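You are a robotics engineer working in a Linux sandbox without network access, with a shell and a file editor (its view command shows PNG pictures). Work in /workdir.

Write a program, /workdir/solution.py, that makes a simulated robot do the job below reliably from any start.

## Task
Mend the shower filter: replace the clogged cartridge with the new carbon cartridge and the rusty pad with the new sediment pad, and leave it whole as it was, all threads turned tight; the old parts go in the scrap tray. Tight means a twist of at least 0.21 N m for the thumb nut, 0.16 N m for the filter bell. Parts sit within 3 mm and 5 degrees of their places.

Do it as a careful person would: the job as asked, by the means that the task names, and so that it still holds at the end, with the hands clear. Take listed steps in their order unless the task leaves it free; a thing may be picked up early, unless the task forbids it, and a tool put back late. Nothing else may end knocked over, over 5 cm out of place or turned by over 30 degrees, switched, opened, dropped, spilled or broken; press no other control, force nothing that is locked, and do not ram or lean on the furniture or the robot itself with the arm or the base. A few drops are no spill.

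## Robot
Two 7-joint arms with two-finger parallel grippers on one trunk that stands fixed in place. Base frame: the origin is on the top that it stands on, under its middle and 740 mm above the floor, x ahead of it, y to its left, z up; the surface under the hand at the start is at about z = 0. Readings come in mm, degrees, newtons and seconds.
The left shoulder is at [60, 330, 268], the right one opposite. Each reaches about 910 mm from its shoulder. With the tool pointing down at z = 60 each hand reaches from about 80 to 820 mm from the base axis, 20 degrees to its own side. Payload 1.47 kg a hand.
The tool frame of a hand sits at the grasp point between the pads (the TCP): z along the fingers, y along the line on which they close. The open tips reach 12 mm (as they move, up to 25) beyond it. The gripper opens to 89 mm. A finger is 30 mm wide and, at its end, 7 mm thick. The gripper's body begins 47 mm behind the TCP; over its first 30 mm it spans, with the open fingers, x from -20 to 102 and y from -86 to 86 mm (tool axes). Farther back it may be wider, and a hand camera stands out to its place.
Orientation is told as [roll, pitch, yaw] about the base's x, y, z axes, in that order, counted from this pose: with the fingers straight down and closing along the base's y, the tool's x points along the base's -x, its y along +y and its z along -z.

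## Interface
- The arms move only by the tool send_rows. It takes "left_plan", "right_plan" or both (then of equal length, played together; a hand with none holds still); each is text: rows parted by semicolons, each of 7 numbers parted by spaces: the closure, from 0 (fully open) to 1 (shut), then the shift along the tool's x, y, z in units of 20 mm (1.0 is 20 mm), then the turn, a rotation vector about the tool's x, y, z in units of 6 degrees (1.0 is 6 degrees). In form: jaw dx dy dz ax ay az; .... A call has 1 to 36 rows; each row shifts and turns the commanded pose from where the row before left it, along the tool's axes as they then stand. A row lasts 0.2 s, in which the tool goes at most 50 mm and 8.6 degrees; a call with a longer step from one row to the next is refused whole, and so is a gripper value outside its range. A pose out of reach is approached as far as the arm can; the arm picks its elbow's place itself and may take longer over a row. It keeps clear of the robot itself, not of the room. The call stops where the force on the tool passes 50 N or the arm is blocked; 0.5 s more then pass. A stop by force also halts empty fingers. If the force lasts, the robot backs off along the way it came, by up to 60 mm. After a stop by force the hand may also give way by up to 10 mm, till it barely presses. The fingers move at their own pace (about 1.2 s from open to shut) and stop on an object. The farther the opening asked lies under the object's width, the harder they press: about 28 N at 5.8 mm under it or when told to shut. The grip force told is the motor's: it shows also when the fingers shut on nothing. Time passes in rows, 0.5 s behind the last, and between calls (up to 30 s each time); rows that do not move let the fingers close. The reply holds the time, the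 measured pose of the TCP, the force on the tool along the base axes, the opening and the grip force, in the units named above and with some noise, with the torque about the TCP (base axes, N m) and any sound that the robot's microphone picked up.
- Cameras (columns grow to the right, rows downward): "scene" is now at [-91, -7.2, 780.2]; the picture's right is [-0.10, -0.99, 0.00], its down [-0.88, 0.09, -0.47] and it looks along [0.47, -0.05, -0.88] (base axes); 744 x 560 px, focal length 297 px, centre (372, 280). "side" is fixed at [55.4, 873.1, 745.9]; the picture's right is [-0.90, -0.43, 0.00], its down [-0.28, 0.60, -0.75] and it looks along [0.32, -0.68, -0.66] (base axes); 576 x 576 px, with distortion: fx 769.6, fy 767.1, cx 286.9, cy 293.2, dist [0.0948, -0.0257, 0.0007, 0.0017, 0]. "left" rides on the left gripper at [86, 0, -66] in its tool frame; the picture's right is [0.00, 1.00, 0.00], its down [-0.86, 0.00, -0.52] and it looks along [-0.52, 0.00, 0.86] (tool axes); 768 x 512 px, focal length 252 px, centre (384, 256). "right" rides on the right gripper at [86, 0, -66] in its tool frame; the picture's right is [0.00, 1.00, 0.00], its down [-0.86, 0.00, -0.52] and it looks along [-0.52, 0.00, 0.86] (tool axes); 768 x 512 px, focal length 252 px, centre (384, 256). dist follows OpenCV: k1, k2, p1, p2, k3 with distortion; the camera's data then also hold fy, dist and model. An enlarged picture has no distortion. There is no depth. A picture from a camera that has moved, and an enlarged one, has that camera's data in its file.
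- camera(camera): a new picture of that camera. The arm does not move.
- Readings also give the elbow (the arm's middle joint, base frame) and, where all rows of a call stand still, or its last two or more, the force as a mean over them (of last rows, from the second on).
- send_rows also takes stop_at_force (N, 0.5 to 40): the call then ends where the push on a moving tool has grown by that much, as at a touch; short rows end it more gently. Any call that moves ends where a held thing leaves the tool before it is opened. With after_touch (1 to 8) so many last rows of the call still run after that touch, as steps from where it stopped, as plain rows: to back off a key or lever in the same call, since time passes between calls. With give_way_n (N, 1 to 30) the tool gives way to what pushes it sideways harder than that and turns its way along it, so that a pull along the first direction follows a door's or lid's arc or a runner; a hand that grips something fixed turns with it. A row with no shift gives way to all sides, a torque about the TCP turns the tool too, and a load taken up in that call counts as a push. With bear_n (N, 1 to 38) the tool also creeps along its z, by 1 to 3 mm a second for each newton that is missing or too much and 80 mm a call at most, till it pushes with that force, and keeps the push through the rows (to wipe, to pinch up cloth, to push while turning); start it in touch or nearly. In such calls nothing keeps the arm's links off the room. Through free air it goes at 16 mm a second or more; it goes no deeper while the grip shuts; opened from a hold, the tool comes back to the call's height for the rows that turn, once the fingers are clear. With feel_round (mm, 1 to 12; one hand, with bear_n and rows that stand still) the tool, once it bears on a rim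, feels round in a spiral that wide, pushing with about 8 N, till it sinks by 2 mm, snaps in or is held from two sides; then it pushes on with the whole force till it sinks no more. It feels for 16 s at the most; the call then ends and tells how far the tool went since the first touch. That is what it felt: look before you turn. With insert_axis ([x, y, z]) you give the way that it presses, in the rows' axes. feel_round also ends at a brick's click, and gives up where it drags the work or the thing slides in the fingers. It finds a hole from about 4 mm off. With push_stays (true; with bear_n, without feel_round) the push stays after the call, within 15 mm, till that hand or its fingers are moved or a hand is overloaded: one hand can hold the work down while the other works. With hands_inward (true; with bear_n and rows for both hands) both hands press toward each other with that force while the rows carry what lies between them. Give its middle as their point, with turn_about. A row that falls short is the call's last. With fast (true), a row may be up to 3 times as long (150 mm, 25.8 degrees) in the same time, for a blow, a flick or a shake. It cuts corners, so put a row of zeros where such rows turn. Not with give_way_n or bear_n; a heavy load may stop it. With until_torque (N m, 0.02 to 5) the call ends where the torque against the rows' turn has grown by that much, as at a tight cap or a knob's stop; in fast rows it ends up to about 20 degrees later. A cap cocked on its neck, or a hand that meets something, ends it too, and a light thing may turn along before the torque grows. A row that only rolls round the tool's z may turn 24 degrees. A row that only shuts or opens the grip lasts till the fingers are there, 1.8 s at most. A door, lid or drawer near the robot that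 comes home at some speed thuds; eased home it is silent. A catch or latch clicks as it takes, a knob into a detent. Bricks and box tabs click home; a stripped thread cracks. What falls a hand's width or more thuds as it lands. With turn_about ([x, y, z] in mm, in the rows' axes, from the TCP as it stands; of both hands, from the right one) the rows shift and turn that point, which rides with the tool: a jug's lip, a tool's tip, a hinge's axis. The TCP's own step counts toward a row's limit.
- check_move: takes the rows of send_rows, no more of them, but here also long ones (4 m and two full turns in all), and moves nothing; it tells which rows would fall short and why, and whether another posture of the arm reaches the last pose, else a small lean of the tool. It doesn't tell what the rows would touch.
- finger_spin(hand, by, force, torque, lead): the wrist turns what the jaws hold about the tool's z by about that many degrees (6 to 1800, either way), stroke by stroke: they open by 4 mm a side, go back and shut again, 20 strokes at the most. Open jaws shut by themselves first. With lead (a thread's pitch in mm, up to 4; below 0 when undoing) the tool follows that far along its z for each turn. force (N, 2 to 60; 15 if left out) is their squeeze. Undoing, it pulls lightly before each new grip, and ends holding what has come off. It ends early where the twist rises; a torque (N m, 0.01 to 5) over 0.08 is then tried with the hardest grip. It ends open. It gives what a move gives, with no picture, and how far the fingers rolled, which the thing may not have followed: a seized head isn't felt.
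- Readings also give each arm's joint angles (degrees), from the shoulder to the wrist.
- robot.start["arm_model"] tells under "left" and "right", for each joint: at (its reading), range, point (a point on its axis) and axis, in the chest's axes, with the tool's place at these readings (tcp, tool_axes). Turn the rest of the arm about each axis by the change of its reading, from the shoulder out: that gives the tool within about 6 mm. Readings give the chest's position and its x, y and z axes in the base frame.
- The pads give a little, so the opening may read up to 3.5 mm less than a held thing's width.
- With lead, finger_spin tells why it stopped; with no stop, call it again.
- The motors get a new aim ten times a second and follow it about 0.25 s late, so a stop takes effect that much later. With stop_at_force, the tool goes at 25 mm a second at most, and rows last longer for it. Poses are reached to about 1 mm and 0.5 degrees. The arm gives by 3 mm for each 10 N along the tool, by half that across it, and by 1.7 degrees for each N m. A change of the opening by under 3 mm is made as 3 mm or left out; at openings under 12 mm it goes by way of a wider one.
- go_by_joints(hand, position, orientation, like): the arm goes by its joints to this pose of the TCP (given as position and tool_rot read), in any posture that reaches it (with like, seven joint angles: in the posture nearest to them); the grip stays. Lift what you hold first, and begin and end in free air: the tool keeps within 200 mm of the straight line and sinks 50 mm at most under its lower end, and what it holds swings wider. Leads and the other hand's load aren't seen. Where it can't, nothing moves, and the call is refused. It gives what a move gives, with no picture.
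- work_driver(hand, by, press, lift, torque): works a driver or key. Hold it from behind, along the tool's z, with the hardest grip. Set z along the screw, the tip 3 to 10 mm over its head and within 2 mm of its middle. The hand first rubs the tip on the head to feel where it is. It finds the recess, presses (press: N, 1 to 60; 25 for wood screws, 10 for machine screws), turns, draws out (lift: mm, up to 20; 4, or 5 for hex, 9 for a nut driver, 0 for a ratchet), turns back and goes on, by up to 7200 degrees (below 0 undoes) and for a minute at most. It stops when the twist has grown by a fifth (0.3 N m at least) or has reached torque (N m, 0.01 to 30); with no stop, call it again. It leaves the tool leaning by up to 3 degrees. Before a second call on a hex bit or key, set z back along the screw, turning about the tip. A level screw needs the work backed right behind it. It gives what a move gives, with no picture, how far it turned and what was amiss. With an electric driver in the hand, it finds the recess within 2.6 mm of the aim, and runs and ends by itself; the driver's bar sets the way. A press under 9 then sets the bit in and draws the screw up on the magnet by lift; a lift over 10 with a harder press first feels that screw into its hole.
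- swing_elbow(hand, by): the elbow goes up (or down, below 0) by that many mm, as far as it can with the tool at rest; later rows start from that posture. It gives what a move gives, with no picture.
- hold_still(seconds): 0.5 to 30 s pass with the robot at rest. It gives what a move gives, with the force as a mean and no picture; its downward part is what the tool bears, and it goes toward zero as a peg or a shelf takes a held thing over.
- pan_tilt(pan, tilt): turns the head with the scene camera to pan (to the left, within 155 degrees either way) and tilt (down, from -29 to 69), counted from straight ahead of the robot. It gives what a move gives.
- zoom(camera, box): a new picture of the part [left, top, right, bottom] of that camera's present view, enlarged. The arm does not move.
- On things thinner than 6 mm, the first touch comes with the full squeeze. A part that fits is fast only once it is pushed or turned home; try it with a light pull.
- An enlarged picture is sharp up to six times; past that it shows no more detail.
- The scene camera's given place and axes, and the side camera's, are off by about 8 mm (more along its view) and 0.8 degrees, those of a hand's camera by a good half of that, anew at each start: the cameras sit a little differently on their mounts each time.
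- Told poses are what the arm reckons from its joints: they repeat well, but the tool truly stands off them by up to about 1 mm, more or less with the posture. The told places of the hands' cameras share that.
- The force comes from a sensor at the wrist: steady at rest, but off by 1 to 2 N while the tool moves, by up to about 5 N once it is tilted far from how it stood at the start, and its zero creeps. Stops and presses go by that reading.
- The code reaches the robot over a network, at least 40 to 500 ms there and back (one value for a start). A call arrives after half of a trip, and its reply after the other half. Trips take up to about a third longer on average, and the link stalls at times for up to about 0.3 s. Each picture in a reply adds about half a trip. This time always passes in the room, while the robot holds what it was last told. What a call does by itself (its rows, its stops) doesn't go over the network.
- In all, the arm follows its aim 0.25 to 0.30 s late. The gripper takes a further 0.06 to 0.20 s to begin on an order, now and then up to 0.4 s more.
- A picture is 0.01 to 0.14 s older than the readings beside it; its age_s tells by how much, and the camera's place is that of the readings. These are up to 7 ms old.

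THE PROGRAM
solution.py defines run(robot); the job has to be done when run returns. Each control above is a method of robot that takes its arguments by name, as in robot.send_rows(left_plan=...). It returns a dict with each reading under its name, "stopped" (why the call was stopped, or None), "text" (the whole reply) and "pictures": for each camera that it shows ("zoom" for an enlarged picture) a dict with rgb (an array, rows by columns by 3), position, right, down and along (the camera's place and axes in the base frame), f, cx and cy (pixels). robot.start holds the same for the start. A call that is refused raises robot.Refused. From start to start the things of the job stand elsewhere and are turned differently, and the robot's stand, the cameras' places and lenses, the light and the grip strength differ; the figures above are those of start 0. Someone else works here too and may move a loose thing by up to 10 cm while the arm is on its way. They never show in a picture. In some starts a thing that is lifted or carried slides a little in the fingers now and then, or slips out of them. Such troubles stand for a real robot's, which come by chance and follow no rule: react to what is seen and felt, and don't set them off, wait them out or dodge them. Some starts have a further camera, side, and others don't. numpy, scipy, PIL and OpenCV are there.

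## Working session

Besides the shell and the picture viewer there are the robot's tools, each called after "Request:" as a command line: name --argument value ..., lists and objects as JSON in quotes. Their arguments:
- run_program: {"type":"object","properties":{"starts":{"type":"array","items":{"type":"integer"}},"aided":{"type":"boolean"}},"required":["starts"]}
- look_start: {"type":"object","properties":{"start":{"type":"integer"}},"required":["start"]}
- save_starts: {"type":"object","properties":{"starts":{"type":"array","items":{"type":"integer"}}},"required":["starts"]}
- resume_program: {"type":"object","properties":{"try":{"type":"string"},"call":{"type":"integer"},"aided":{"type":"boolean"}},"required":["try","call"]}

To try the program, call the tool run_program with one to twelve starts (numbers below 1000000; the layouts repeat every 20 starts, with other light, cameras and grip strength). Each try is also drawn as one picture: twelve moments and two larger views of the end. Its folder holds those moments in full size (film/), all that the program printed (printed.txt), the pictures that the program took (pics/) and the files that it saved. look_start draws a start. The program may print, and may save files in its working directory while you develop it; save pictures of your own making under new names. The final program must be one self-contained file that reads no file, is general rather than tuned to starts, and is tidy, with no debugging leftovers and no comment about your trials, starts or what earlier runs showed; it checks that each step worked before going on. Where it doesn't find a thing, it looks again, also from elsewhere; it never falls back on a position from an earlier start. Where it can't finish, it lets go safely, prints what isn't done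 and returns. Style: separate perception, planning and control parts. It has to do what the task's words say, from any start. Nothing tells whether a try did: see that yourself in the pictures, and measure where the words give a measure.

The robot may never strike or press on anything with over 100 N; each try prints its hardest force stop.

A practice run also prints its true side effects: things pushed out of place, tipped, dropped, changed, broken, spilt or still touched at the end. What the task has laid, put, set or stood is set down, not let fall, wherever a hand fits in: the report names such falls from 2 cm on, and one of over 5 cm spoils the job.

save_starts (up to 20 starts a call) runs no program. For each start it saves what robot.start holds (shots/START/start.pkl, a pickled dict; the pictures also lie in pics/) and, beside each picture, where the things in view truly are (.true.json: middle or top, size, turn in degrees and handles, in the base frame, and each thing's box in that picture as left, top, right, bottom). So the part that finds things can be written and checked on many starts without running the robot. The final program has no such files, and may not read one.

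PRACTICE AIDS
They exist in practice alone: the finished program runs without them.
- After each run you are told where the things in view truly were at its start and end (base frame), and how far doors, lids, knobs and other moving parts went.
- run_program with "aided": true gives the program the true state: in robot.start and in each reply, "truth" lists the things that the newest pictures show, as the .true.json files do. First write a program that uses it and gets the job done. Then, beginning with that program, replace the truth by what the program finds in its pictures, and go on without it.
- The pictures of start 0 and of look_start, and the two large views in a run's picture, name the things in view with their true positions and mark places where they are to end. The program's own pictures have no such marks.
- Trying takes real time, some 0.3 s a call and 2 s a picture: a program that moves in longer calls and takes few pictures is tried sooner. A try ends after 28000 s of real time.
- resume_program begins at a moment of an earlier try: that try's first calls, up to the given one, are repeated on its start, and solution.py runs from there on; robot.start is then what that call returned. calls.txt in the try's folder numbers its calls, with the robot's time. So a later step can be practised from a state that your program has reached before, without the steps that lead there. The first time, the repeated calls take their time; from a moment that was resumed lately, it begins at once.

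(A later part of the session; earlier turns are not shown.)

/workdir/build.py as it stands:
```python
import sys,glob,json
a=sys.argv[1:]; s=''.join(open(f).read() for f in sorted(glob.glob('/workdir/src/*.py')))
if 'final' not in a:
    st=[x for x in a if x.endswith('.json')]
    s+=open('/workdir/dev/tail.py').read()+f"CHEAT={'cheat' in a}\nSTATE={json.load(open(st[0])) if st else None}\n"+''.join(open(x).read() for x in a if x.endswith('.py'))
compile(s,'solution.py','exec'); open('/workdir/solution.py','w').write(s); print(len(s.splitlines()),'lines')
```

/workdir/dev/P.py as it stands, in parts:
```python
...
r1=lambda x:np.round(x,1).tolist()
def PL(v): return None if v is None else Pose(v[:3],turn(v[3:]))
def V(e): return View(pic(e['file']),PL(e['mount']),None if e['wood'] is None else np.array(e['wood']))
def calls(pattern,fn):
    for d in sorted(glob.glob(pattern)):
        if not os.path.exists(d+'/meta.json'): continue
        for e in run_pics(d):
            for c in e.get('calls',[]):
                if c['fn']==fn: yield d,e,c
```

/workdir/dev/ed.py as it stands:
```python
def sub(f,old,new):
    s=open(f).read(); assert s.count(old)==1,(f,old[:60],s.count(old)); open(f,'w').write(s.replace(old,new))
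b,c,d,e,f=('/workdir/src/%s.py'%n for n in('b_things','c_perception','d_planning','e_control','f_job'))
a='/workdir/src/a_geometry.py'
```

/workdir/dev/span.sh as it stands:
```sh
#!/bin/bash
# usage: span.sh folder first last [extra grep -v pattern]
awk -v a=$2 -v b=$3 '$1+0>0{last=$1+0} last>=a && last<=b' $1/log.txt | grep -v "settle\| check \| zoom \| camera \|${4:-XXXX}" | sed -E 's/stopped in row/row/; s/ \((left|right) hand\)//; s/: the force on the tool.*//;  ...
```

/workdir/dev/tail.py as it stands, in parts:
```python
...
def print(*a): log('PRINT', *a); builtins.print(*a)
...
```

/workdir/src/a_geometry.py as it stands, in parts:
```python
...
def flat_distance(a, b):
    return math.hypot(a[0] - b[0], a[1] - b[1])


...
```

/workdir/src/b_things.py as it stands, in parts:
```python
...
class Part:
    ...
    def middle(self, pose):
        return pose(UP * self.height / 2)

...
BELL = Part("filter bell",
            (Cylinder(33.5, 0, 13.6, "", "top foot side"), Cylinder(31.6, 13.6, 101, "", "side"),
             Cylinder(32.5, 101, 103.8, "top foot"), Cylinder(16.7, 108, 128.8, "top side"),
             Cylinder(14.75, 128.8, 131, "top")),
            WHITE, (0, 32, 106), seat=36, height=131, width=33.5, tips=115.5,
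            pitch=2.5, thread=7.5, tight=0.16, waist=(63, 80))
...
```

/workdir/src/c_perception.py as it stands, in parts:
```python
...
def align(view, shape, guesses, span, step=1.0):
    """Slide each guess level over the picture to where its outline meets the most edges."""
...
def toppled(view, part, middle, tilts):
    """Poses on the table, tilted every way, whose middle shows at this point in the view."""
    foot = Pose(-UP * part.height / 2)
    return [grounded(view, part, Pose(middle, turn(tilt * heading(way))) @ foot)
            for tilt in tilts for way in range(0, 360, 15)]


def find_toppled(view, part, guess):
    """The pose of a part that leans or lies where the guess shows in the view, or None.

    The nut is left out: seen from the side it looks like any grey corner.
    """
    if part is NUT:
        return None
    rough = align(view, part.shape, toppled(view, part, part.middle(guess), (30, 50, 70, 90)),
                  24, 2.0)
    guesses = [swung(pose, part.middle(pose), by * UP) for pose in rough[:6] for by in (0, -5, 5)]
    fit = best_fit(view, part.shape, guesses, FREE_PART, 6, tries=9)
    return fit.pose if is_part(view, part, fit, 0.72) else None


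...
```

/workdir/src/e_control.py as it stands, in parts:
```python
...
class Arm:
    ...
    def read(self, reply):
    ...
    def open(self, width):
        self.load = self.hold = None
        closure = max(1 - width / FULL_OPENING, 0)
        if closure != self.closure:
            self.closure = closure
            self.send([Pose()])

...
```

View /workdir/v/a.png

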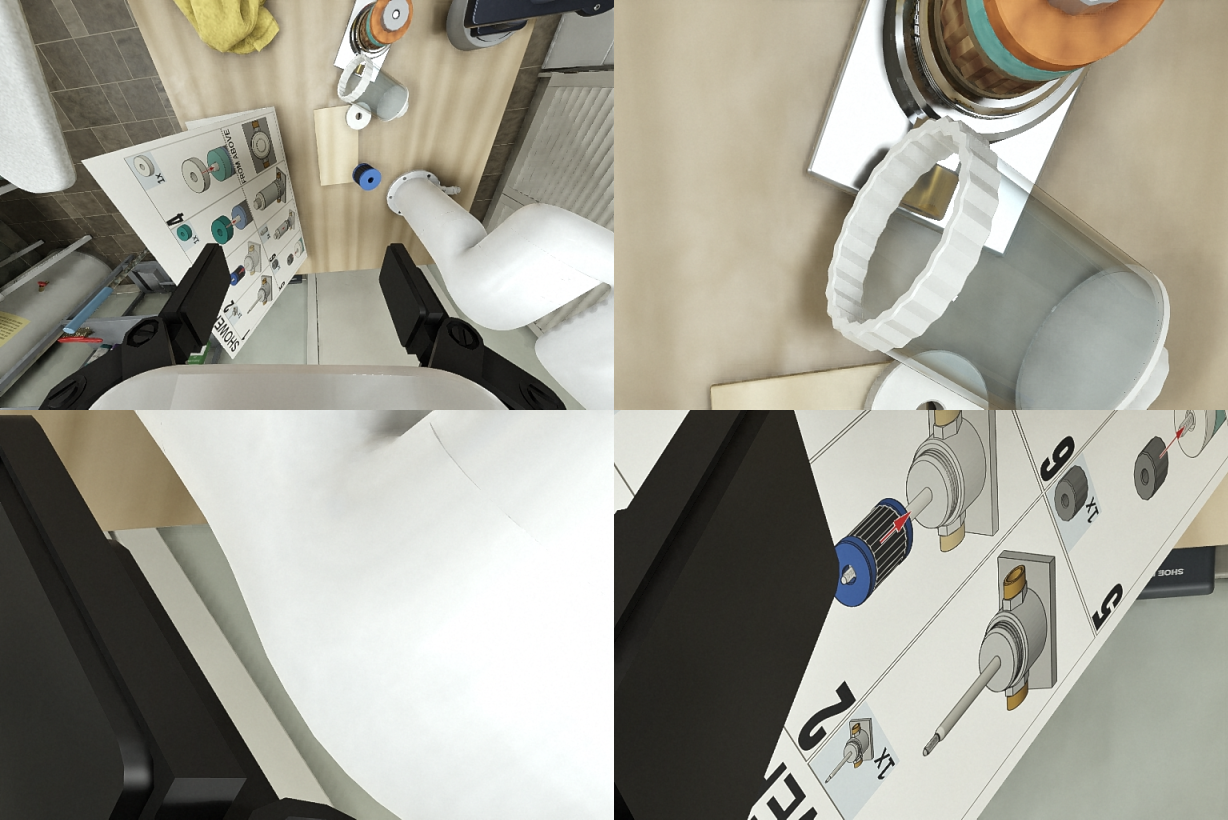

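```bash
cd /workdir && python - <<'E'
exec(open('dev/ed.py').read())
sub(c,'''    rough = align(view, part.shape, toppled(view, part, part.middle(guess), (30, 50, 70, 90)),
                  24, 2.0)
''','''    tilts = range(30, 111 if part is BELL else 91, 20)
    rough = align(view, part.shape, toppled(view, part, part.middle(guess), tilts), 24, 2.0)
''')
E
python - <<'E'
exec(open('/workdir/dev/P.py').read())
for d,e,cl in calls('/workdir/runs/030_start157','part'):
    if e['n']<150 or e['n']>260 or cl['part']!='filter bell': continue
    g=PL(cl['guess']); T=e['truth'].get('filter bell')
    if T and flat_distance(BELL.middle(g),T['centre'])<60:
        p=find_toppled(V(e),BELL,g); print(e['n'],r1(BELL.middle(g)),p and (r1(BELL.middle(p)-T['centre']),r1(p.axis*100)))
E
cat dev/t_all.py
```

```text
164 [142.9, 110.3, 33.5] ([0.8, -0.3, 4.4], [-78.3, 50.9, -35.7])
180 [134.6, 128.2, 33.5] None
182 [205.6, 70.0, 33.5] None
183 [198.6, 66.5, 33.5] None
184 [212.6, 66.5, 33.5] None
195 [142.2, 109.4, 33.5] ([0.1, 0.8, -0.2], [-78.9, 49.5, -36.3])
199 [195.1, 80.5, 33.5] None
211 [139.6, 111.3, 33.5] None
224 [222.0, 108.0, 69.5] None
228 [142.2, 109.8, 33.5] ([3.3, -0.8, 10.1], [-78.9, 49.3, -36.7])
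245 [134.0, 128.8, 33.5] None
247 [205.6, 70.0, 33.5] None
248 [195.1, 70.0, 33.5] None
249 [212.6, 70.0, 33.5] None
# replay every logged measure_part call that has truth; list wrong ones
exec(open('/workdir/dev/P.py').read())
from multiprocessing import Pool
def one(a):
    d,e,c=a; part=PARTS[c['part']]; T=e['truth'].get(part.name)
    if not T or 'search' in e['tag'] or os.environ.get('P','') not in part.name: return None
    v=V(e); g=PL(c['guess']); axis=np.array(c['axis'])
    if np.linalg.norm(part.middle(g)-T['centre'])>20: return None
    if 'look_at_load' in e['tag']:
        R=Rotation.from_euler('xyz',e['r'],degrees=True).as_matrix()@TOOL_DOWN; p=measure_part(v,part,slipped(part,g,R[:,1]),12,axis,3)
    else: p=measure_part(v,part,[g]+tipped(part,upright(*part.middle(g)[:2],g.p[2],g.yaw),14,8),16)
    if T['tilt']>80: return None
    err=None if p is None else part.middle(p)-T['centre']
    return f"{d[-12:]} {e['n']} {e['tag'][-22:]} {part.name} {None if p is None else (r1(err),round(p.tilt,1))} T{T['tilt']}" if p is None or math.hypot(*err[:2])>2.2 or abs(err[2])>2 or abs(p.tilt-min(T['tilt'],180-T['tilt']))>2.5 else ''
L=[x for pat in sys.argv[1:] for x in calls(pat,'part')]
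cv2.setNumThreads(1)
with Pool(2) as P_: R=[r for r in P_.map(one,L,chunksize=4) if r is not None]
print(len(R)); print('\n'.join(r for r in R if r))
```

```bash
cd /workdir && rm -rf src_031 && cp -r src src_031 && python build.py
```

```text
1838 lines
```

Request:
run_program --starts '[160,161,162,163,164,165,166,167,168,169]' --aided true

```text
start 160: the program ran to its end; ended at 1042 s after 726 calls; force stops 0; side effects: none; picture: runs/031_start160/film.png
truly, at the start (base frame, mm): filter head middle [205.0, 23.0, 64.0], turned -45.0 degrees; new carbon cartridge middle [231.0, 246.0, 27.0], turned -54.0 degrees; mineral ring middle [205.0, 23.0, 96.0], turned -45.0 degrees; new sediment pad middle [322.0, 256.0, 14.0], turned 78.0 degrees; thumb nut middle [205.0, 23.0, 123.0], turned -45.0 degrees; filter bell middle [205.0, 23.0, 102.0], turned -45.0 degrees; clogged cartridge middle [205.0, 23.0, 67.0], turned -45.0 degrees; rusty pad middle [205.0, 23.0, 110.0], turned -45.0 degrees; scrap top [285.0, -145.0, 4.0], turned -90.0 degrees; folded blue t-shirt middle [467.0, -375.0, 31.0], turned -89.0 degrees; scrap tray middle [285.0, -145.0, 15.0], turned -90.0 degrees; yellow t-shirt middle [470.0, -46.0, 28.0], its own corners (two of the hem, then the upper outer ends) [[407.0, -28.0, 2.0], [436.0, -115.0, 2.0], [466.0, -142.0, 1.0], [426.0, 36.0, 1.0]], the middle of its top edge [570.0, -67.0, 2.0], 20% lying open; folded blue t-shirt middle [477.0, -370.0, 10.0], turned -91.0 degrees; spares board middle [294.0, 211.0, 4.0], turned -77.0 degrees; shower filter leaflet middle [509.0, 392.0, 133.0], turned -93.0 degrees; iron heat dial middle [820.0, -75.0, 218.0], turned to 0.0 degrees (shut 0.0, open 270.0)
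truly, at the end (base frame, mm): filter head middle [205.0, 24.0, 64.0], turned -44.0 degrees; new carbon cartridge middle [205.0, 24.0, 67.0], turned -91.0 degrees; mineral ring middle [206.0, 24.0, 96.0], turned -21.0 degrees; new sediment pad middle [205.0, 24.0, 110.0], turned 38.0 degrees; thumb nut middle [231.0, 91.0, 14.0], turned -102.0 degrees; filter bell middle [290.0, 381.0, 66.0], turned -77.0 degrees; clogged cartridge middle [284.0, -110.0, 25.0], turned -82.0 degrees; rusty pad middle [286.0, -179.0, 10.0], turned -86.0 degrees; scrap top [285.0, -145.0, 4.0], turned -90.0 degrees; scrap tray middle [285.0, -145.0, 15.0], turned -90.0 degrees; yellow t-shirt middle [470.0, -46.0, 28.0], its own corners (two of the hem, then the upper outer ends) [[407.0, -28.0, 2.0], [436.0, -115.0, 2.0], [466.0, -142.0, 1.0], [426.0, 36.0, 1.0]], the middle of its top edge [570.0, -67.0, 2.0], 20% lying open
truly, parts that move: iron heat dial turns from 0 (shut) to 270 (open) degrees: 0 at the start, 0 to 0 on the way, 0 at the end
Trouble: the thumb nut left the fingers.
Trouble: the left arm cannot bring the thumb nut on the filter.
Trouble: the right arm cannot bring the thumb nut on the filter.
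Trouble: the left arm cannot bring the thumb nut on the filter.
Trouble: the right arm cannot bring the thumb nut on the filter.
Trouble: the left arm cannot bring the thumb nut on the filter.
Trouble: the right arm cannot bring the thumb nut on the filter.
Giving up: the right arm cannot bring the thumb nut on the filter.
Not done: the thumb nut is to go on the filter.
Not done: the filter bell is to go on the filter.

start 161: the program ran to its end; ended at 955 s after 577 calls; force stops 0; side effects: none; picture: runs/031_start161/film.png
truly, at the start (base frame, mm): filter head middle [191.0, 174.0, 64.0], turned -110.0 degrees; new carbon cartridge middle [238.0, 472.0, 29.0], turned 54.0 degrees; mineral ring middle [191.0, 174.0, 96.0], turned -110.0 degrees; new sediment pad middle [259.0, 381.0, 14.0], turned 51.0 degrees; thumb nut middle [191.0, 174.0, 123.0], turned -110.0 degrees; filter bell middle [191.0, 174.0, 102.0], turned -110.0 degrees; clogged cartridge middle [191.0, 174.0, 67.0], turned -110.0 degrees; rusty pad middle [191.0, 174.0, 110.0], turned -110.0 degrees; scrap top [276.0, 1.0, 4.0], turned -92.0 degrees; shower filter leaflet middle [491.0, 556.0, 133.0], turned -93.0 degrees; yellow t-shirt middle [470.0, 104.0, 28.0], its own corners (two of the hem, then the upper outer ends) [[407.0, 122.0, 2.0], [436.0, 35.0, 2.0], [466.0, 8.0, 1.0], [426.0, 186.0, 1.0]], the middle of its top edge [570.0, 83.0, 2.0], 20% lying open; spares board middle [269.0, 406.0, 4.0], turned -86.0 degrees; iron heat dial middle [820.0, 75.0, 218.0], turned to 0.0 degrees (shut 0.0, open 270.0); scrap tray middle [276.0, 1.0, 15.0], turned -92.0 degrees; folded blue t-shirt middle [467.0, -225.0, 31.0], turned -89.0 degrees; iron middle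 [820.0, 60.0, 215.0], turned 90.0 degrees
truly, at the end (base frame, mm): filter head middle [195.0, 175.0, 64.0], turned -96.0 degrees; new carbon cartridge middle [195.0, 175.0, 67.0], turned -35.0 degrees; mineral ring middle [195.0, 175.0, 96.0], turned -58.0 degrees; new sediment pad middle [195.0, 176.0, 110.0], turned -18.0 degrees; thumb nut middle [195.0, 175.0, 123.0], turned 149.0 degrees; filter bell middle [195.0, 175.0, 102.0], turned 164.0 degrees; clogged cartridge middle [276.0, 35.0, 25.0], turned -150.0 degrees; rusty pad middle [273.0, -33.0, 10.0], turned -149.0 degrees; scrap top [276.0, 1.0, 4.0], turned -92.0 degrees; scrap tray middle [276.0, 1.0, 15.0], turned -92.0 degrees
truly, parts that move: iron heat dial turns from 0 (shut) to 270 (open) degrees: 0 at the start, 0 to 0 on the way, 0 at the end
The filter is mended and the old parts are in the scrap tray.

start 162: the program ran to its end; ended at 1152 s after 766 calls; force stops 0; side effects: none; picture: runs/031_start162/film.png
truly, at the start (base frame, mm): filter head middle [171.0, -7.0, 64.0], turned -84.0 degrees; new carbon cartridge middle [188.0, 243.0, 26.0], turned -21.0 degrees; mineral ring middle [171.0, -7.0, 96.0], turned -84.0 degrees; new sediment pad middle [283.0, 197.0, 14.0], turned 128.0 degrees; thumb nut middle [171.0, -7.0, 123.0], turned -84.0 degrees; filter bell middle [171.0, -7.0, 102.0], turned -84.0 degrees; clogged cartridge middle [171.0, -7.0, 67.0], turned -84.0 degrees; rusty pad middle [171.0, -7.0, 110.0], turned -84.0 degrees; scrap top [232.0, -168.0, 4.0], turned -90.0 degrees; shower filter leaflet middle [455.0, 247.0, 133.0], turned -90.0 degrees; scrap tray middle [232.0, -168.0, 15.0], turned -90.0 degrees; spares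 board middle [245.0, 209.0, 4.0], turned -94.0 degrees; yellow t-shirt middle [420.0, -96.0, 28.0], its own corners (two of the hem, then the upper outer ends) [[357.0, -78.0, 2.0], [386.0, -165.0, 2.0], [416.0, -192.0, 1.0], [376.0, -14.0, 1.0]], the middle of its top edge [520.0, -117.0, 2.0], 20% lying open; folded blue t-shirt middle [417.0, -425.0, 31.0], turned -89.0 degrees; folded blue t-shirt middle [427.0, -420.0, 10.0], turned -91.0 degrees
truly, at the end (base frame, mm): filter head middle [171.0, -5.0, 64.0], turned -83.0 degrees; new carbon cartridge middle [171.0, -5.0, 67.0], turned -103.0 degrees; mineral ring middle [171.0, -5.0, 96.0], turned -64.0 degrees; new sediment pad middle [170.0, -5.0, 110.0], turned 85.0 degrees; thumb nut middle [171.0, -5.0, 123.0], turned 158.0 degrees; filter bell middle [171.0, -5.0, 102.0], turned -169.0 degrees; clogged cartridge middle [231.0, -203.0, 25.0], turned -60.0 degrees; rusty pad middle [232.0, -133.0, 10.0], turned -59.0 degrees; scrap top [232.0, -168.0, 4.0], turned -90.0 degrees; scrap tray middle [232.0, -168.0, 15.0], turned -90.0 degrees; yellow t-shirt middle [420.0, -96.0, 28.0], its own corners (two of the hem, then the upper outer ends) [[357.0, -78.0, 2.0], [386.0, -165.0, 2.0], [416.0, -192.0, 1.0], [376.0, -14.0, 1.0]], the middle of its top edge [520.0, -117.0, 2.0], 20% lying open; spares board middle [245.0, 209.0, 4.0], turned -94.0 degrees
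truly, parts that move: iron heat dial turns from 0 (shut) to 270 (open) degrees: 0 at the start, 0 to 0 on the way, 0 at the end; pink mailer right front ear turns from 90 (shut) to 0 (open) degrees: -0 at the start, -0 to -0 on the way, -0 at the end; pink mailer front wall turns from 90 (shut) to 0 (open) degrees: 0 at the start, 0 to 0 on the way, 0 at the end; pink mailer left front ear turns from 90 (shut) to 0 (open) degrees: -0 at the start, -0 to -0 on the way, -0 at the end
Trouble: the clogged cartridge or its place keeps shifting.
Trouble: the clogged cartridge or its place keeps shifting.
Trouble: the clogged cartridge or its place keeps shifting.
Trouble: the clogged cartridge or its place keeps shifting.
The filter is mended and the old parts are in the scrap tray.

start 163: the program ran to its end; ended at 1128 s after 651 calls; force stops 0; side effects: none; picture: runs/031_start163/film.png
truly, at the start (base frame, mm): filter head middle [214.0, 71.0, 64.0], turned -71.0 degrees; new carbon cartridge middle [230.0, 350.0, 26.0], turned -110.0 degrees; mineral ring middle [214.0, 71.0, 96.0], turned -71.0 degrees; new sediment pad middle [311.0, 276.0, 14.0], turned -57.0 degrees; thumb nut middle [214.0, 71.0, 123.0], turned -71.0 degrees; filter bell middle [214.0, 71.0, 102.0], turned -71.0 degrees; clogged cartridge middle [214.0, 71.0, 67.0], turned -71.0 degrees; rusty pad middle [214.0, 71.0, 110.0], turned -71.0 degrees; scrap top [285.0, -95.0, 4.0], turned -90.0 degrees; shower filter leaflet middle [467.0, 351.0, 133.0], turned -91.0 degrees; yellow t-shirt middle [470.0, 4.0, 28.0], its own corners (two of the hem, then the upper outer ends) [[407.0, 22.0, 2.0], [436.0, -65.0, 2.0], [466.0, -92.0, 1.0], [426.0, 86.0, 1.0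]], the middle of its top edge [570.0, -17.0, 2.0], 20% lying open; spares board middle [290.0, 291.0, 4.0], turned -92.0 degrees; scrap tray middle [285.0, -95.0, 15.0], turned -90.0 degrees; folded blue t-shirt middle [467.0, -325.0, 31.0], turned -89.0 degrees; folded blue t-shirt middle [477.0, -320.0, 10.0], turned -91.0 degrees; iron heat dial middle [820.0, -25.0, 218.0], turned to 0.0 degrees (shut 0.0, open 270.0)
truly, at the end (base frame, mm): filter head middle [213.0, 72.0, 64.0], turned -73.0 degrees; new carbon cartridge middle [214.0, 72.0, 67.0], turned 178.0 degrees; mineral ring middle [214.0, 72.0, 96.0], turned -73.0 degrees; new sediment pad middle [213.0, 72.0, 110.0], turned -90.0 degrees; thumb nut middle [213.0, 72.0, 123.0], turned 134.0 degrees; filter bell middle [213.0, 72.0, 102.0], turned -113.0 degrees; clogged cartridge middle [287.0, -60.0, 25.0], turned -80.0 degrees; rusty pad middle [288.0, -133.0, 10.0], turned -57.0 degrees; scrap top [285.0, -95.0, 4.0], turned -90.0 degrees; scrap tray middle [285.0, -95.0, 15.0], turned -90.0 degrees; yellow t-shirt middle [470.0, 4.0, 28.0], its own corners (two of the hem, then the upper outer ends) [[407.0, 22.0, 2.0], [436.0, -65.0, 2.0], [466.0, -92.0, 1.0], [426.0, 86.0, 1.0]], the middle of its top edge [570.0, -17.0, 2.0], 20% lying open
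truly, parts that move: iron heat dial turns from 0 (shut) to 270 (open) degrees: 0 at the start, 0 to 0 on the way, 0 at the end
Trouble: the new sediment pad catches on its way down.
The filter is mended and the old parts are in the scrap tray.

start 164: the program ran to its end; ended at 616 s after 449 calls; force stops 0; side effects: none; picture: runs/031_start164/film.png
truly, at the start (base frame, mm): filter head middle [145.0, -22.0, 64.0], turned -72.0 degrees; new carbon cartridge middle [250.0, 227.0, 26.0], turned -108.0 degrees; mineral ring middle [145.0, -22.0, 96.0], turned -72.0 degrees; new sediment pad middle [174.0, 147.0, 14.0], turned -97.0 degrees; thumb nut middle [145.0, -22.0, 123.0], turned -72.0 degrees; filter bell middle [145.0, -22.0, 102.0], turned -72.0 degrees; clogged cartridge middle [145.0, -22.0, 67.0], turned -72.0 degrees; rusty pad middle [145.0, -22.0, 110.0], turned -72.0 degrees; scrap top [201.0, -207.0, 4.0], turned -92.0 degrees; iron heat dial middle [720.0, -125.0, 218.0], turned to 0.0 degrees (shut 0.0, open 270.0); iron middle [720.0, -140.0, 215.0], turned 90.0 degrees; folded blue t-shirt middle [367.0, -425.0, 31.0], turned -89.0 degrees; folded blue t-shirt middle [377.0, -421.0, 10.0], turned -91.0 degrees; yellow t-shirt middle [370.0, -96.0, 28.0], its own corners (two of the hem, then the upper outer ends) [[307.0, -78.0, 2.0], [336.0, -165.0, 2.0], [366.0, -192.0, 1.0], [326.0, -14.0, 1.0]], the middle of its top edge [470.0, -117.0, 2.0], 20% lying open; scrap tray middle [201.0, -207.0, 15.0], turned -92.0 degrees; shower filter leaflet middle [405.0, 339.0, 133.0], turned -94.0 degrees
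truly, at the end (base frame, mm): filter head middle [146.0, -21.0, 64.0], turned -72.0 degrees; new carbon cartridge middle [398.0, 60.0, 37.0], turned -54.0 degrees; mineral ring middle [418.0, 50.0, 8.0], turned -54.0 degrees; new sediment pad middle [174.0, 147.0, 14.0], turned -97.0 degrees; thumb nut middle [329.0, -260.0, 7.0], turned -37.0 degrees; filter bell middle [240.0, 52.0, 66.0], turned -162.0 degrees; clogged cartridge middle [198.0, -246.0, 25.0], turned -51.0 degrees; rusty pad middle [199.0, -175.0, 10.0], turned -55.0 degrees; scrap top [201.0, -207.0, 4.0], turned -92.0 degrees; yellow t-shirt middle [370.0, -96.0, 28.0], its own corners (two of the hem, then the upper outer ends) [[307.0, -78.0, 2.0], [336.0, -165.0, 2.0], [366.0, -192.0, 1.0], [326.0, -14.0, 1.0]], the middle of its top edge [470.0, -117.0, 2.0], 20% lying open; shower filter leaflet middle [408.0, 338.0, 133.0], turned -94.0 degrees; iron heat dial middle [720.0, -125.0, 218.0], turned to 0.0 degrees (shut 0.0, open 270.0); iron middle [720.0, -140.0, 215.0], turned 90.0 degrees; spares board middle [195.0, 185.0, 4.0], turned -86.0 degrees
truly, parts that move: iron heat dial turns from 0 (shut) to 270 (open) degrees: 0 at the start, 0 to 0 on the way, 0 at the end
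Trouble: the mineral ring left the fingers.
Trouble: the new carbon cartridge catches on its way down.
Trouble: the left arm cannot reach a place on the filter.
Trouble: something is under the new carbon cartridge.
Trouble: the left arm cannot reach a place on the filter.
Trouble: something is under the new carbon cartridge.
Trouble: the left arm cannot reach a place on the filter.
Trouble: something is under the new carbon cartridge.
Giving up: something is under the new carbon cartridge.
Not done: the new carbon cartridge is to go on the filter.
Not done: the mineral ring is to go on the filter.
Not done: the new sediment pad is to go on the filter.
Not done: the thumb nut is to go on the filter.
Not done: the filter bell is to go on the filter.

start 165: the program ran to its end; ended at 870 s after 588 calls; force stops 0; side effects: none; picture: runs/031_start165/film.png
truly, at the start (base frame, mm): filter head middle [251.0, 65.0, 64.0], turned -115.0 degrees; new carbon cartridge middle [232.0, 337.0, 26.0], turned -101.0 degrees; mineral ring middle [251.0, 65.0, 96.0], turned -115.0 degrees; new sediment pad middle [238.0, 215.0, 14.0], turned 119.0 degrees; thumb nut middle [251.0, 65.0, 123.0], turned -115.0 degrees; filter bell middle [251.0, 65.0, 102.0], turned -115.0 degrees; clogged cartridge middle [251.0, 65.0, 67.0], turned -115.0 degrees; rusty pad middle [251.0, 65.0, 110.0], turned -115.0 degrees; scrap top [282.0, -156.0, 4.0], turned -86.0 degrees; yellow t-shirt middle [470.0, -46.0, 28.0], its own corners (two of the hem, then the upper outer ends) [[407.0, -28.0, 2.0], [436.0, -115.0, 2.0], [466.0, -142.0, 1.0], [426.0, 36.0, 1.0]], the middle of its top edge [570.0, -67.0, 2.0], 20% lying open; shower filter leaflet middle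 [515.0, 310.0, 133.0], turned -92.0 degrees; scrap tray middle [282.0, -156.0, 15.0], turned -86.0 degrees; spares board middle [284.0, 260.0, 4.0], turned -97.0 degrees; folded blue t-shirt middle [467.0, -375.0, 31.0], turned -89.0 degrees
truly, at the end (base frame, mm): filter head middle [253.0, 66.0, 64.0], turned -124.0 degrees; new carbon cartridge middle [254.0, 66.0, 67.0], turned -97.0 degrees; mineral ring middle [254.0, 66.0, 96.0], turned -123.0 degrees; new sediment pad middle [253.0, 66.0, 110.0], turned 86.0 degrees; thumb nut middle [253.0, 66.0, 123.0], turned 52.0 degrees; filter bell middle [253.0, 66.0, 102.0], turned -153.0 degrees; clogged cartridge middle [285.0, -192.0, 25.0], turned -130.0 degrees; rusty pad middle [280.0, -122.0, 10.0], turned -112.0 degrees; scrap top [282.0, -156.0, 4.0], turned -86.0 degrees; scrap tray middle [282.0, -156.0, 15.0], turned -86.0 degrees
truly, parts that move: pink mailer right front ear turns from 90 (shut) to 0 (open) degrees: -0 at the start, -0 to -0 on the way, -0 at the end; pink mailer front wall turns from 90 (shut) to 0 (open) degrees: 0 at the start, 0 to 0 on the way, 0 at the end; pink mailer left front ear turns from 90 (shut) to 0 (open) degrees: -0 at the start, -0 to -0 on the way, -0 at the end
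The filter is mended and the old parts are in the scrap tray.

start 166: the program ran to its end; ended at 956 s after 560 calls; force stops 0; side effects: none; picture: runs/031_start166/film.png
truly, at the start (base frame, mm): filter head middle [227.0, 20.0, 64.0], turned -76.0 degrees; new carbon cartridge middle [285.0, 270.0, 29.0], turned -166.0 degrees; mineral ring middle [227.0, 20.0, 96.0], turned -76.0 degrees; new sediment pad middle [315.0, 184.0, 14.0], turned 147.0 degrees; thumb nut middle [227.0, 20.0, 123.0], turned -76.0 degrees; filter bell middle [227.0, 20.0, 102.0], turned -76.0 degrees; clogged cartridge middle [227.0, 20.0, 67.0], turned -76.0 degrees; rusty pad middle [227.0, 20.0, 110.0], turned -76.0 degrees; scrap top [280.0, -193.0, 4.0], turned -74.0 degrees; shower filter leaflet middle [484.0, 327.0, 133.0], turned -94.0 degrees; yellow t-shirt middle [470.0, -96.0, 28.0], its own corners (two of the hem, then the upper outer ends) [[407.0, -78.0, 2.0], [436.0, -165.0, 2.0], [466.0, -192.0, 1.0], [426.0, -14.0, 1.0]], the middle of its top edge [570.0, -117.0, 2.0], 20% lying open; scrap tray middle [280.0, -193.0, 15.0], turned -74.0 degrees; spares board middle [295.0, 192.0, 4.0], turned -86.0 degrees; folded blue t-shirt middle [467.0, -425.0, 31.0], turned -89.0 degrees; folded blue t-shirt middle [477.0, -421.0, 10.0], turned -91.0 degrees
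truly, at the end (base frame, mm): filter head middle [227.0, 21.0, 64.0], turned -86.0 degrees; new carbon cartridge middle [227.0, 20.0, 67.0], turned 141.0 degrees; mineral ring middle [227.0, 21.0, 96.0], turned -85.0 degrees; new sediment pad middle [227.0, 21.0, 110.0], turned 114.0 degrees; thumb nut middle [227.0, 21.0, 123.0], turned -107.0 degrees; filter bell middle [227.0, 21.0, 102.0], turned -161.0 degrees; clogged cartridge middle [272.0, -160.0, 25.0], turned -93.0 degrees; rusty pad middle [289.0, -228.0, 10.0], turned -74.0 degrees; scrap top [280.0, -193.0, 4.0], turned -74.0 degrees; scrap tray middle [280.0, -193.0, 15.0], turned -74.0 degrees; spares board middle [295.0, 192.0, 4.0], turned -86.0 degrees
truly, parts that move: pink mailer right inner wall turns from 90 (shut) to 0 (open) degrees: 0 at the start, 0 to 0 on the way, 0 at the end; pink mailer right wall top turns from 90 (shut) to 0 (open) degrees: 0 at the start, 0 to 0 on the way, 0 at the end; pink mailer right outer wall turns from 90 (shut) to 0 (open) degrees: -0 at the start, -0 to -0 on the way, -0 at the end; pink mailer right front ear turns from 90 (shut) to 0 (open) degrees: -0 at the start, -0 to -0 on the way, -0 at the end
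The filter is mended and the old parts are in the scrap tray.

start 167: the program ran to its end; ended at 1366 s after 813 calls; force stops 0; side effects: none; picture: runs/031_start167/film.png
truly, at the start (base frame, mm): filter head middle [107.0, -114.0, 64.0], turned -107.0 degrees; new carbon cartridge middle [136.0, 194.0, 26.0], turned 69.0 degrees; mineral ring middle [107.0, -114.0, 96.0], turned -107.0 degrees; new sediment pad middle [154.0, 110.0, 14.0], turned -123.0 degrees; thumb nut middle [107.0, -114.0, 123.0], turned -107.0 degrees; filter bell middle [107.0, -114.0, 102.0], turned -107.0 degrees; clogged cartridge middle [107.0, -114.0, 67.0], turned -107.0 degrees; rusty pad middle [107.0, -114.0, 110.0], turned -107.0 degrees; scrap top [187.0, -307.0, 4.0], turned -95.0 degrees; iron heat dial middle [720.0, -225.0, 218.0], turned to 0.0 degrees (shut 0.0, open 270.0); iron middle [720.0, -240.0, 215.0], turned 90.0 degrees; ironing board middle [720.0, -550.0, -301.0], turned 90.0 degrees; creased napkin middle [718.0, -648.0, 140.0], its own corners [[874.0, -808.0, 140.0], [868.0, -505.0, 141.0], [581.0, -499.0, 141.0], [587.0, -802.0, 140.0]], 100% lying open; yellow t-shirt middle [370.0, -196.0, 28.0], its own corners (two of the hem, then the upper outer ends) [[307.0, -178.0, 2.0], [336.0, -265.0, 2.0], [366.0, -292.0, 1.0], [326.0, -114.0, 1.0]], the middle of its top edge [470.0, -217.0, 2.0], 20% lying open; folded blue t-shirt middle [367.0, -525.0, 31.0], turned -89.0 degrees; folded blue t-shirt middle [377.0, -521.0, 10.0], turned -91.0 degrees
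truly, at the end (base frame, mm): filter head middle [107.0, -112.0, 64.0], turned -122.0 degrees; new carbon cartridge middle [106.0, -112.0, 67.0], turned -28.0 degrees; mineral ring middle [107.0, -111.0, 96.0], turned -77.0 degrees; new sediment pad middle [106.0, -111.0, 110.0], turned -156.0 degrees; thumb nut middle [107.0, -112.0, 123.0], turned 58.0 degrees; filter bell middle [107.0, -112.0, 102.0], turned -165.0 degrees; clogged cartridge middle [206.0, -328.0, 25.0], turned 11.0 degrees; rusty pad middle [192.0, -264.0, 10.0], turned -92.0 degrees; scrap top [187.0, -307.0, 4.0], turned -95.0 degrees; spares board middle [197.0, 140.0, 4.0], turned -91.0 degrees; shower filter leaflet middle [393.0, 263.0, 133.0], turned -82.0 degrees; yellow t-shirt middle [370.0, -196.0, 28.0], its own corners (two of the hem, then the upper outer ends) [[307.0, -178.0, 2.0], [336.0, -265.0, 2.0], [366.0, -292.0, 1.0], [326.0, -114.0, 1.0]], the middle of its top edge [470.0, -217.0, 2.0], 20% lying open
truly, parts that move: iron heat dial turns from 0 (shut) to 270 (open) degrees: 0 at the start, 0 to 0 on the way, 0 at the end
Trouble: the mineral ring left the fingers.
Trouble: the arm fell short.
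The filter is mended and the old parts are in the scrap tray.

start 168: the program ran to its end; ended at 1045 s after 618 calls; force stops 0; side effects: none; picture: runs/031_start168/film.png
truly, at the start (base frame, mm): filter head middle [180.0, -46.0, 64.0], turned -126.0 degrees; new carbon cartridge middle [332.0, 227.0, 21.0], turned 13.0 degrees; mineral ring middle [180.0, -46.0, 96.0], turned -126.0 degrees; new sediment pad middle [293.0, 54.0, 14.0], turned 173.0 degrees; thumb nut middle [180.0, -46.0, 123.0], turned -126.0 degrees; filter bell middle [180.0, -46.0, 102.0], turned -126.0 degrees; clogged cartridge middle [180.0, -46.0, 67.0], turned -126.0 degrees; rusty pad middle [180.0, -46.0, 110.0], turned -126.0 degrees; scrap top [297.0, -234.0, 4.0], turned -83.0 degrees; scrap tray middle [297.0, -234.0, 15.0], turned -83.0 degrees; spares board middle [267.0, 133.0, 4.0], turned -82.0 degrees; folded blue t-shirt middle [467.0, -475.0, 31.0], turned -89.0 degrees; yellow t-shirt middle [470.0, -146.0, 28.0], its own corners (two of the hem, then the upper outer ends) [[407.0, -128.0, 2.0], [436.0, -215.0, 2.0], [466.0, -242.0, 1.0], [426.0, -64.0, 1.0]], the middle of its top edge [570.0, -167.0, 2.0], 20% lying open; folded blue t-shirt middle [477.0, -470.0, 10.0], turned -91.0 degrees; shower filter leaflet middle [514.0, 275.0, 133.0], turned -91.0 degrees
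truly, at the end (base frame, mm): filter head middle [186.0, -47.0, 64.0], turned -140.0 degrees; new carbon cartridge middle [186.0, -48.0, 67.0], turned -43.0 degrees; mineral ring middle [187.0, -47.0, 96.0], turned -141.0 degrees; new sediment pad middle [186.0, -47.0, 110.0], turned 137.0 degrees; thumb nut middle [186.0, -47.0, 123.0], turned 154.0 degrees; filter bell middle [186.0, -47.0, 102.0], turned -169.0 degrees; clogged cartridge middle [295.0, -200.0, 25.0], turned -126.0 degrees; rusty pad middle [302.0, -267.0, 10.0], turned -164.0 degrees; scrap top [297.0, -234.0, 4.0], turned -83.0 degrees; spares board middle [267.0, 133.0, 4.0], turned -82.0 degrees
Trouble: the fingers missed the thumb nut.
The filter is mended and the old parts are in the scrap tray.

start 169: the program ran to its end; ended at 917 s after 675 calls; force stops 0; side effects: none; picture: runs/031_start169/film.png
truly, at the start (base frame, mm): filter head middle [230.0, 128.0, 64.0], turned -101.0 degrees; new carbon cartridge middle [256.0, 328.0, 29.0], turned 29.0 degrees; mineral ring middle [230.0, 128.0, 96.0], turned -101.0 degrees; new sediment pad middle [334.0, 214.0, 13.0], turned 102.0 degrees; thumb nut middle [230.0, 128.0, 123.0], turned -101.0 degrees; filter bell middle [230.0, 128.0, 102.0], turned -101.0 degrees; clogged cartridge middle [230.0, 128.0, 67.0], turned -101.0 degrees; rusty pad middle [230.0, 128.0, 110.0], turned -101.0 degrees; scrap top [288.0, -78.0, 4.0], turned -102.0 degrees; shower filter leaflet middle [497.0, 330.0, 133.0], turned -88.0 degrees; yellow t-shirt middle [470.0, 4.0, 28.0], its own corners (two of the hem, then the upper outer ends) [[407.0, 22.0, 2.0], [436.0, -65.0, 2.0], [466.0, -92.0, 1.0], [426.0, 86.0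, 1.0]], the middle of its top edge [570.0, -17.0, 2.0], 20% lying open; spares board middle [290.0, 295.0, 4.0], turned -90.0 degrees; scrap tray middle [288.0, -78.0, 15.0], turned -102.0 degrees; folded blue t-shirt middle [467.0, -325.0, 31.0], turned -89.0 degrees; folded blue t-shirt middle [477.0, -320.0, 10.0], turned -91.0 degrees; iron heat dial middle [820.0, -25.0, 218.0], turned to 0.0 degrees (shut 0.0, open 270.0)
truly, at the end (base frame, mm): filter head middle [227.0, 130.0, 64.0], turned -152.0 degrees; new carbon cartridge middle [227.0, 130.0, 67.0], turned -65.0 degrees; mineral ring middle [228.0, 130.0, 96.0], turned -151.0 degrees; new sediment pad middle [228.0, 130.0, 110.0], turned 31.0 degrees; thumb nut middle [227.0, 130.0, 123.0], turned 124.0 degrees; filter bell middle [227.0, 130.0, 102.0], turned -176.0 degrees; clogged cartridge middle [295.0, -45.0, 25.0], turned -138.0 degrees; rusty pad middle [278.0, -111.0, 10.0], turned -153.0 degrees; scrap top [288.0, -79.0, 4.0], turned -102.0 degrees; scrap tray middle [288.0, -79.0, 15.0], turned -102.0 degrees; yellow t-shirt middle [470.0, 4.0, 28.0], its own corners (two of the hem, then the upper outer ends) [[407.0, 22.0, 2.0], [436.0, -65.0, 2.0], [466.0, -92.0, 1.0], [426.0, 86.0, 1.0]], the middle of its top edge [570.0, -17.0, 2.0], 20% lying open; folded blue t-shirt middle [467.0, -325.0, 31.0], turned -89.0 degrees
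truly, parts that move: iron heat dial turns from 0 (shut) to 270 (open) degrees: 0 at the start, 0 to 0 on the way, 0 at the end
The filter is mended and the old parts are in the scrap tray.
```

```bash
cd /workdir && grep -n "Trouble\|====" runs/031_start160/log.txt | head -20; n=$(grep -B1 -m1 Trouble runs/031_start160/log.txt | head -1 | cut -d' ' -f1); echo $n; dev/span.sh runs/031_start160 $((n-12)) $((n+22))
```

```text
57:==== filter bell -> aside (call 58)
106:==== thumb nut -> aside (call 110)
180:==== rusty pad -> in the scrap tray (call 187)
212:==== mineral ring -> aside (call 219)
238:==== clogged cartridge -> in the scrap tray (call 246)
268:==== new carbon cartridge -> on the filter (call 276)
300:==== mineral ring -> on the filter (call 308)
331:==== new sediment pad -> on the filter (call 339)
361:==== thumb nut -> on the filter (call 369)
378:PRINT Trouble: the thumb nut left the fingers.
443:==== thumb nut -> on the filter (call 433)
444:PRINT Trouble: the left arm cannot bring the thumb nut on the filter.
564:==== thumb nut -> on the filter (call 530)
565:PRINT Trouble: the right arm cannot bring the thumb nut on the filter.
633:==== thumb nut -> on the filter (call 576)
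634:PRINT Trouble: the left arm cannot bring the thumb nut on the filter.
675:==== thumb nut -> on the filter (call 604)
676:PRINT Trouble: the right arm cannot bring the thumb nut on the filter.
782:==== thumb nut -> on the filter (call 674)
783:PRINT Trouble: the left arm cannot bring the thumb nut on the filter.
389
   PART thumb nut ok sup 0.99 foot [330.5,59.7,-0.4] err [0.5,0.7,-0.4] Ttilt 0 Tyaw -87.0
384 feel_to l p=[331.1,59.7,27.1] r=[0.1,0.0,-155.6] F=[0.4,-0.6,0.5] Tz=0.0 j7=53 w=46.1/0  
386 grip l p=[331.0,59.9,28.2] r=[0.1,0.0,-155.2] F=[-0.2,-0.4,0.5] Tz=0.0 j7=53 w=27.5/25  
387 rise/move l p=[330.9,60.2,179.7] r=[0.0,-0.2,-155.1] F=[0.6,-0.8,-0.2] Tz=0.0 j7=86 w=27.5/25  
389 deliver/carry/travel/move l p=[256.7,50.6,179.9] r=[0.1,0.2,175.0] F=[0.3,-0.6,0.2] Tz=0.0 j7=72 w=17.9/0 STOP row 5: the held thing left the tool
PRINT Trouble: the thumb nut left the fingers.
390 recover/get_clear/open l p=[256.4,50.6,179.9] r=[0.1,0.2,175.0] F=[0.5,-0.8,0.0] Tz=0.0 j7=72 w=44.8/0  
391 recover/survey/open l p=[256.5,50.6,179.8] r=[0.1,0.2,175.0] F=[0.4,-0.7,0.0] Tz=0.0 j7=72 w=88.8/0  
393 recover/survey/visit/travel/move l p=[220.3,0.6,400.7] r=[-0.3,0.1,0.1] F=[0.0,-0.8,0.2] Tz=0.0 j7=-77 w=88.8/0  
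397 recover/survey/look l p=[220.2,0.3,400.1] r=[-0.2,0.1,-0.2] F=[0.2,-0.7,0.1] Tz=-0.01 j7=-77 w=88.8/0  
   FINDHEAD ok sup 0.78 p [205.8,24.5,-0.9] yaw 135.8 err [0.8,0.5,-0.9] Ttilt 0 Tyaw -44.0
   TRAY ok sup 0.88 p [284.4,-144.2,-0.0] yaw 90.8 err [-0.6,0.8,-0.0] Ttilt 0 Tyaw -90.0
   PART filter bell ok sup 0.88 foot [289.0,380.7,-0.4] err [-1.0,-0.3,-0.9] Ttilt 0 Tyaw -77.0
   PART rusty pad ok sup 1.00 foot [286.0,-179.0,2.7] err [-0.0,-0.0,-1.3] Ttilt 0 Tyaw -86.0
   PART clogged cartridge ok sup 0.84 foot [283.9,-109.7,3.9] err [-0.1,0.3,-0.1] Ttilt 0 Tyaw -82.0
   PART thumb nut NONE sup 0.37 foot [217.5,-25.1,4.3] err [-13.8,-115.9,-2.8] Ttilt 90 Tyaw -102.0
   PART thumb nut NONE sup 0.34 foot [243.6,-6.5,2.3] err [11.5,-96.5,-4.8] Ttilt 90 Tyaw -102.0
   PART thumb nut NONE sup 0.40 foot [233.0,94.0,1.7] err [0.8,1.8,-5.5] Ttilt 90 Tyaw -102.0
   PART thumb nut NONE sup 0.47 foot [34.7,-279.4,1.6] err [-196.6,-370.6,-5.5] Ttilt 90 Tyaw -102.0
   PART thumb nut NONE sup 0.37 foot [195.3,12.1,130.0] err [-37.0,-77.8,122.8] Ttilt 90 Tyaw -102.0
   PART thumb nut NONE sup 0.39 foot [185.7,18.1,120.6] err [-43.4,-72.9,113.3] Ttilt 90 Tyaw -102.0
410 recover/survey/visit/travel/move l p=[299.0,150.9,379.1] r=[-0.1,0.3,83.7] F=[0.1,-1.2,-0.5] Tz=-0.01 j7=-18 w=88.8/0  
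```

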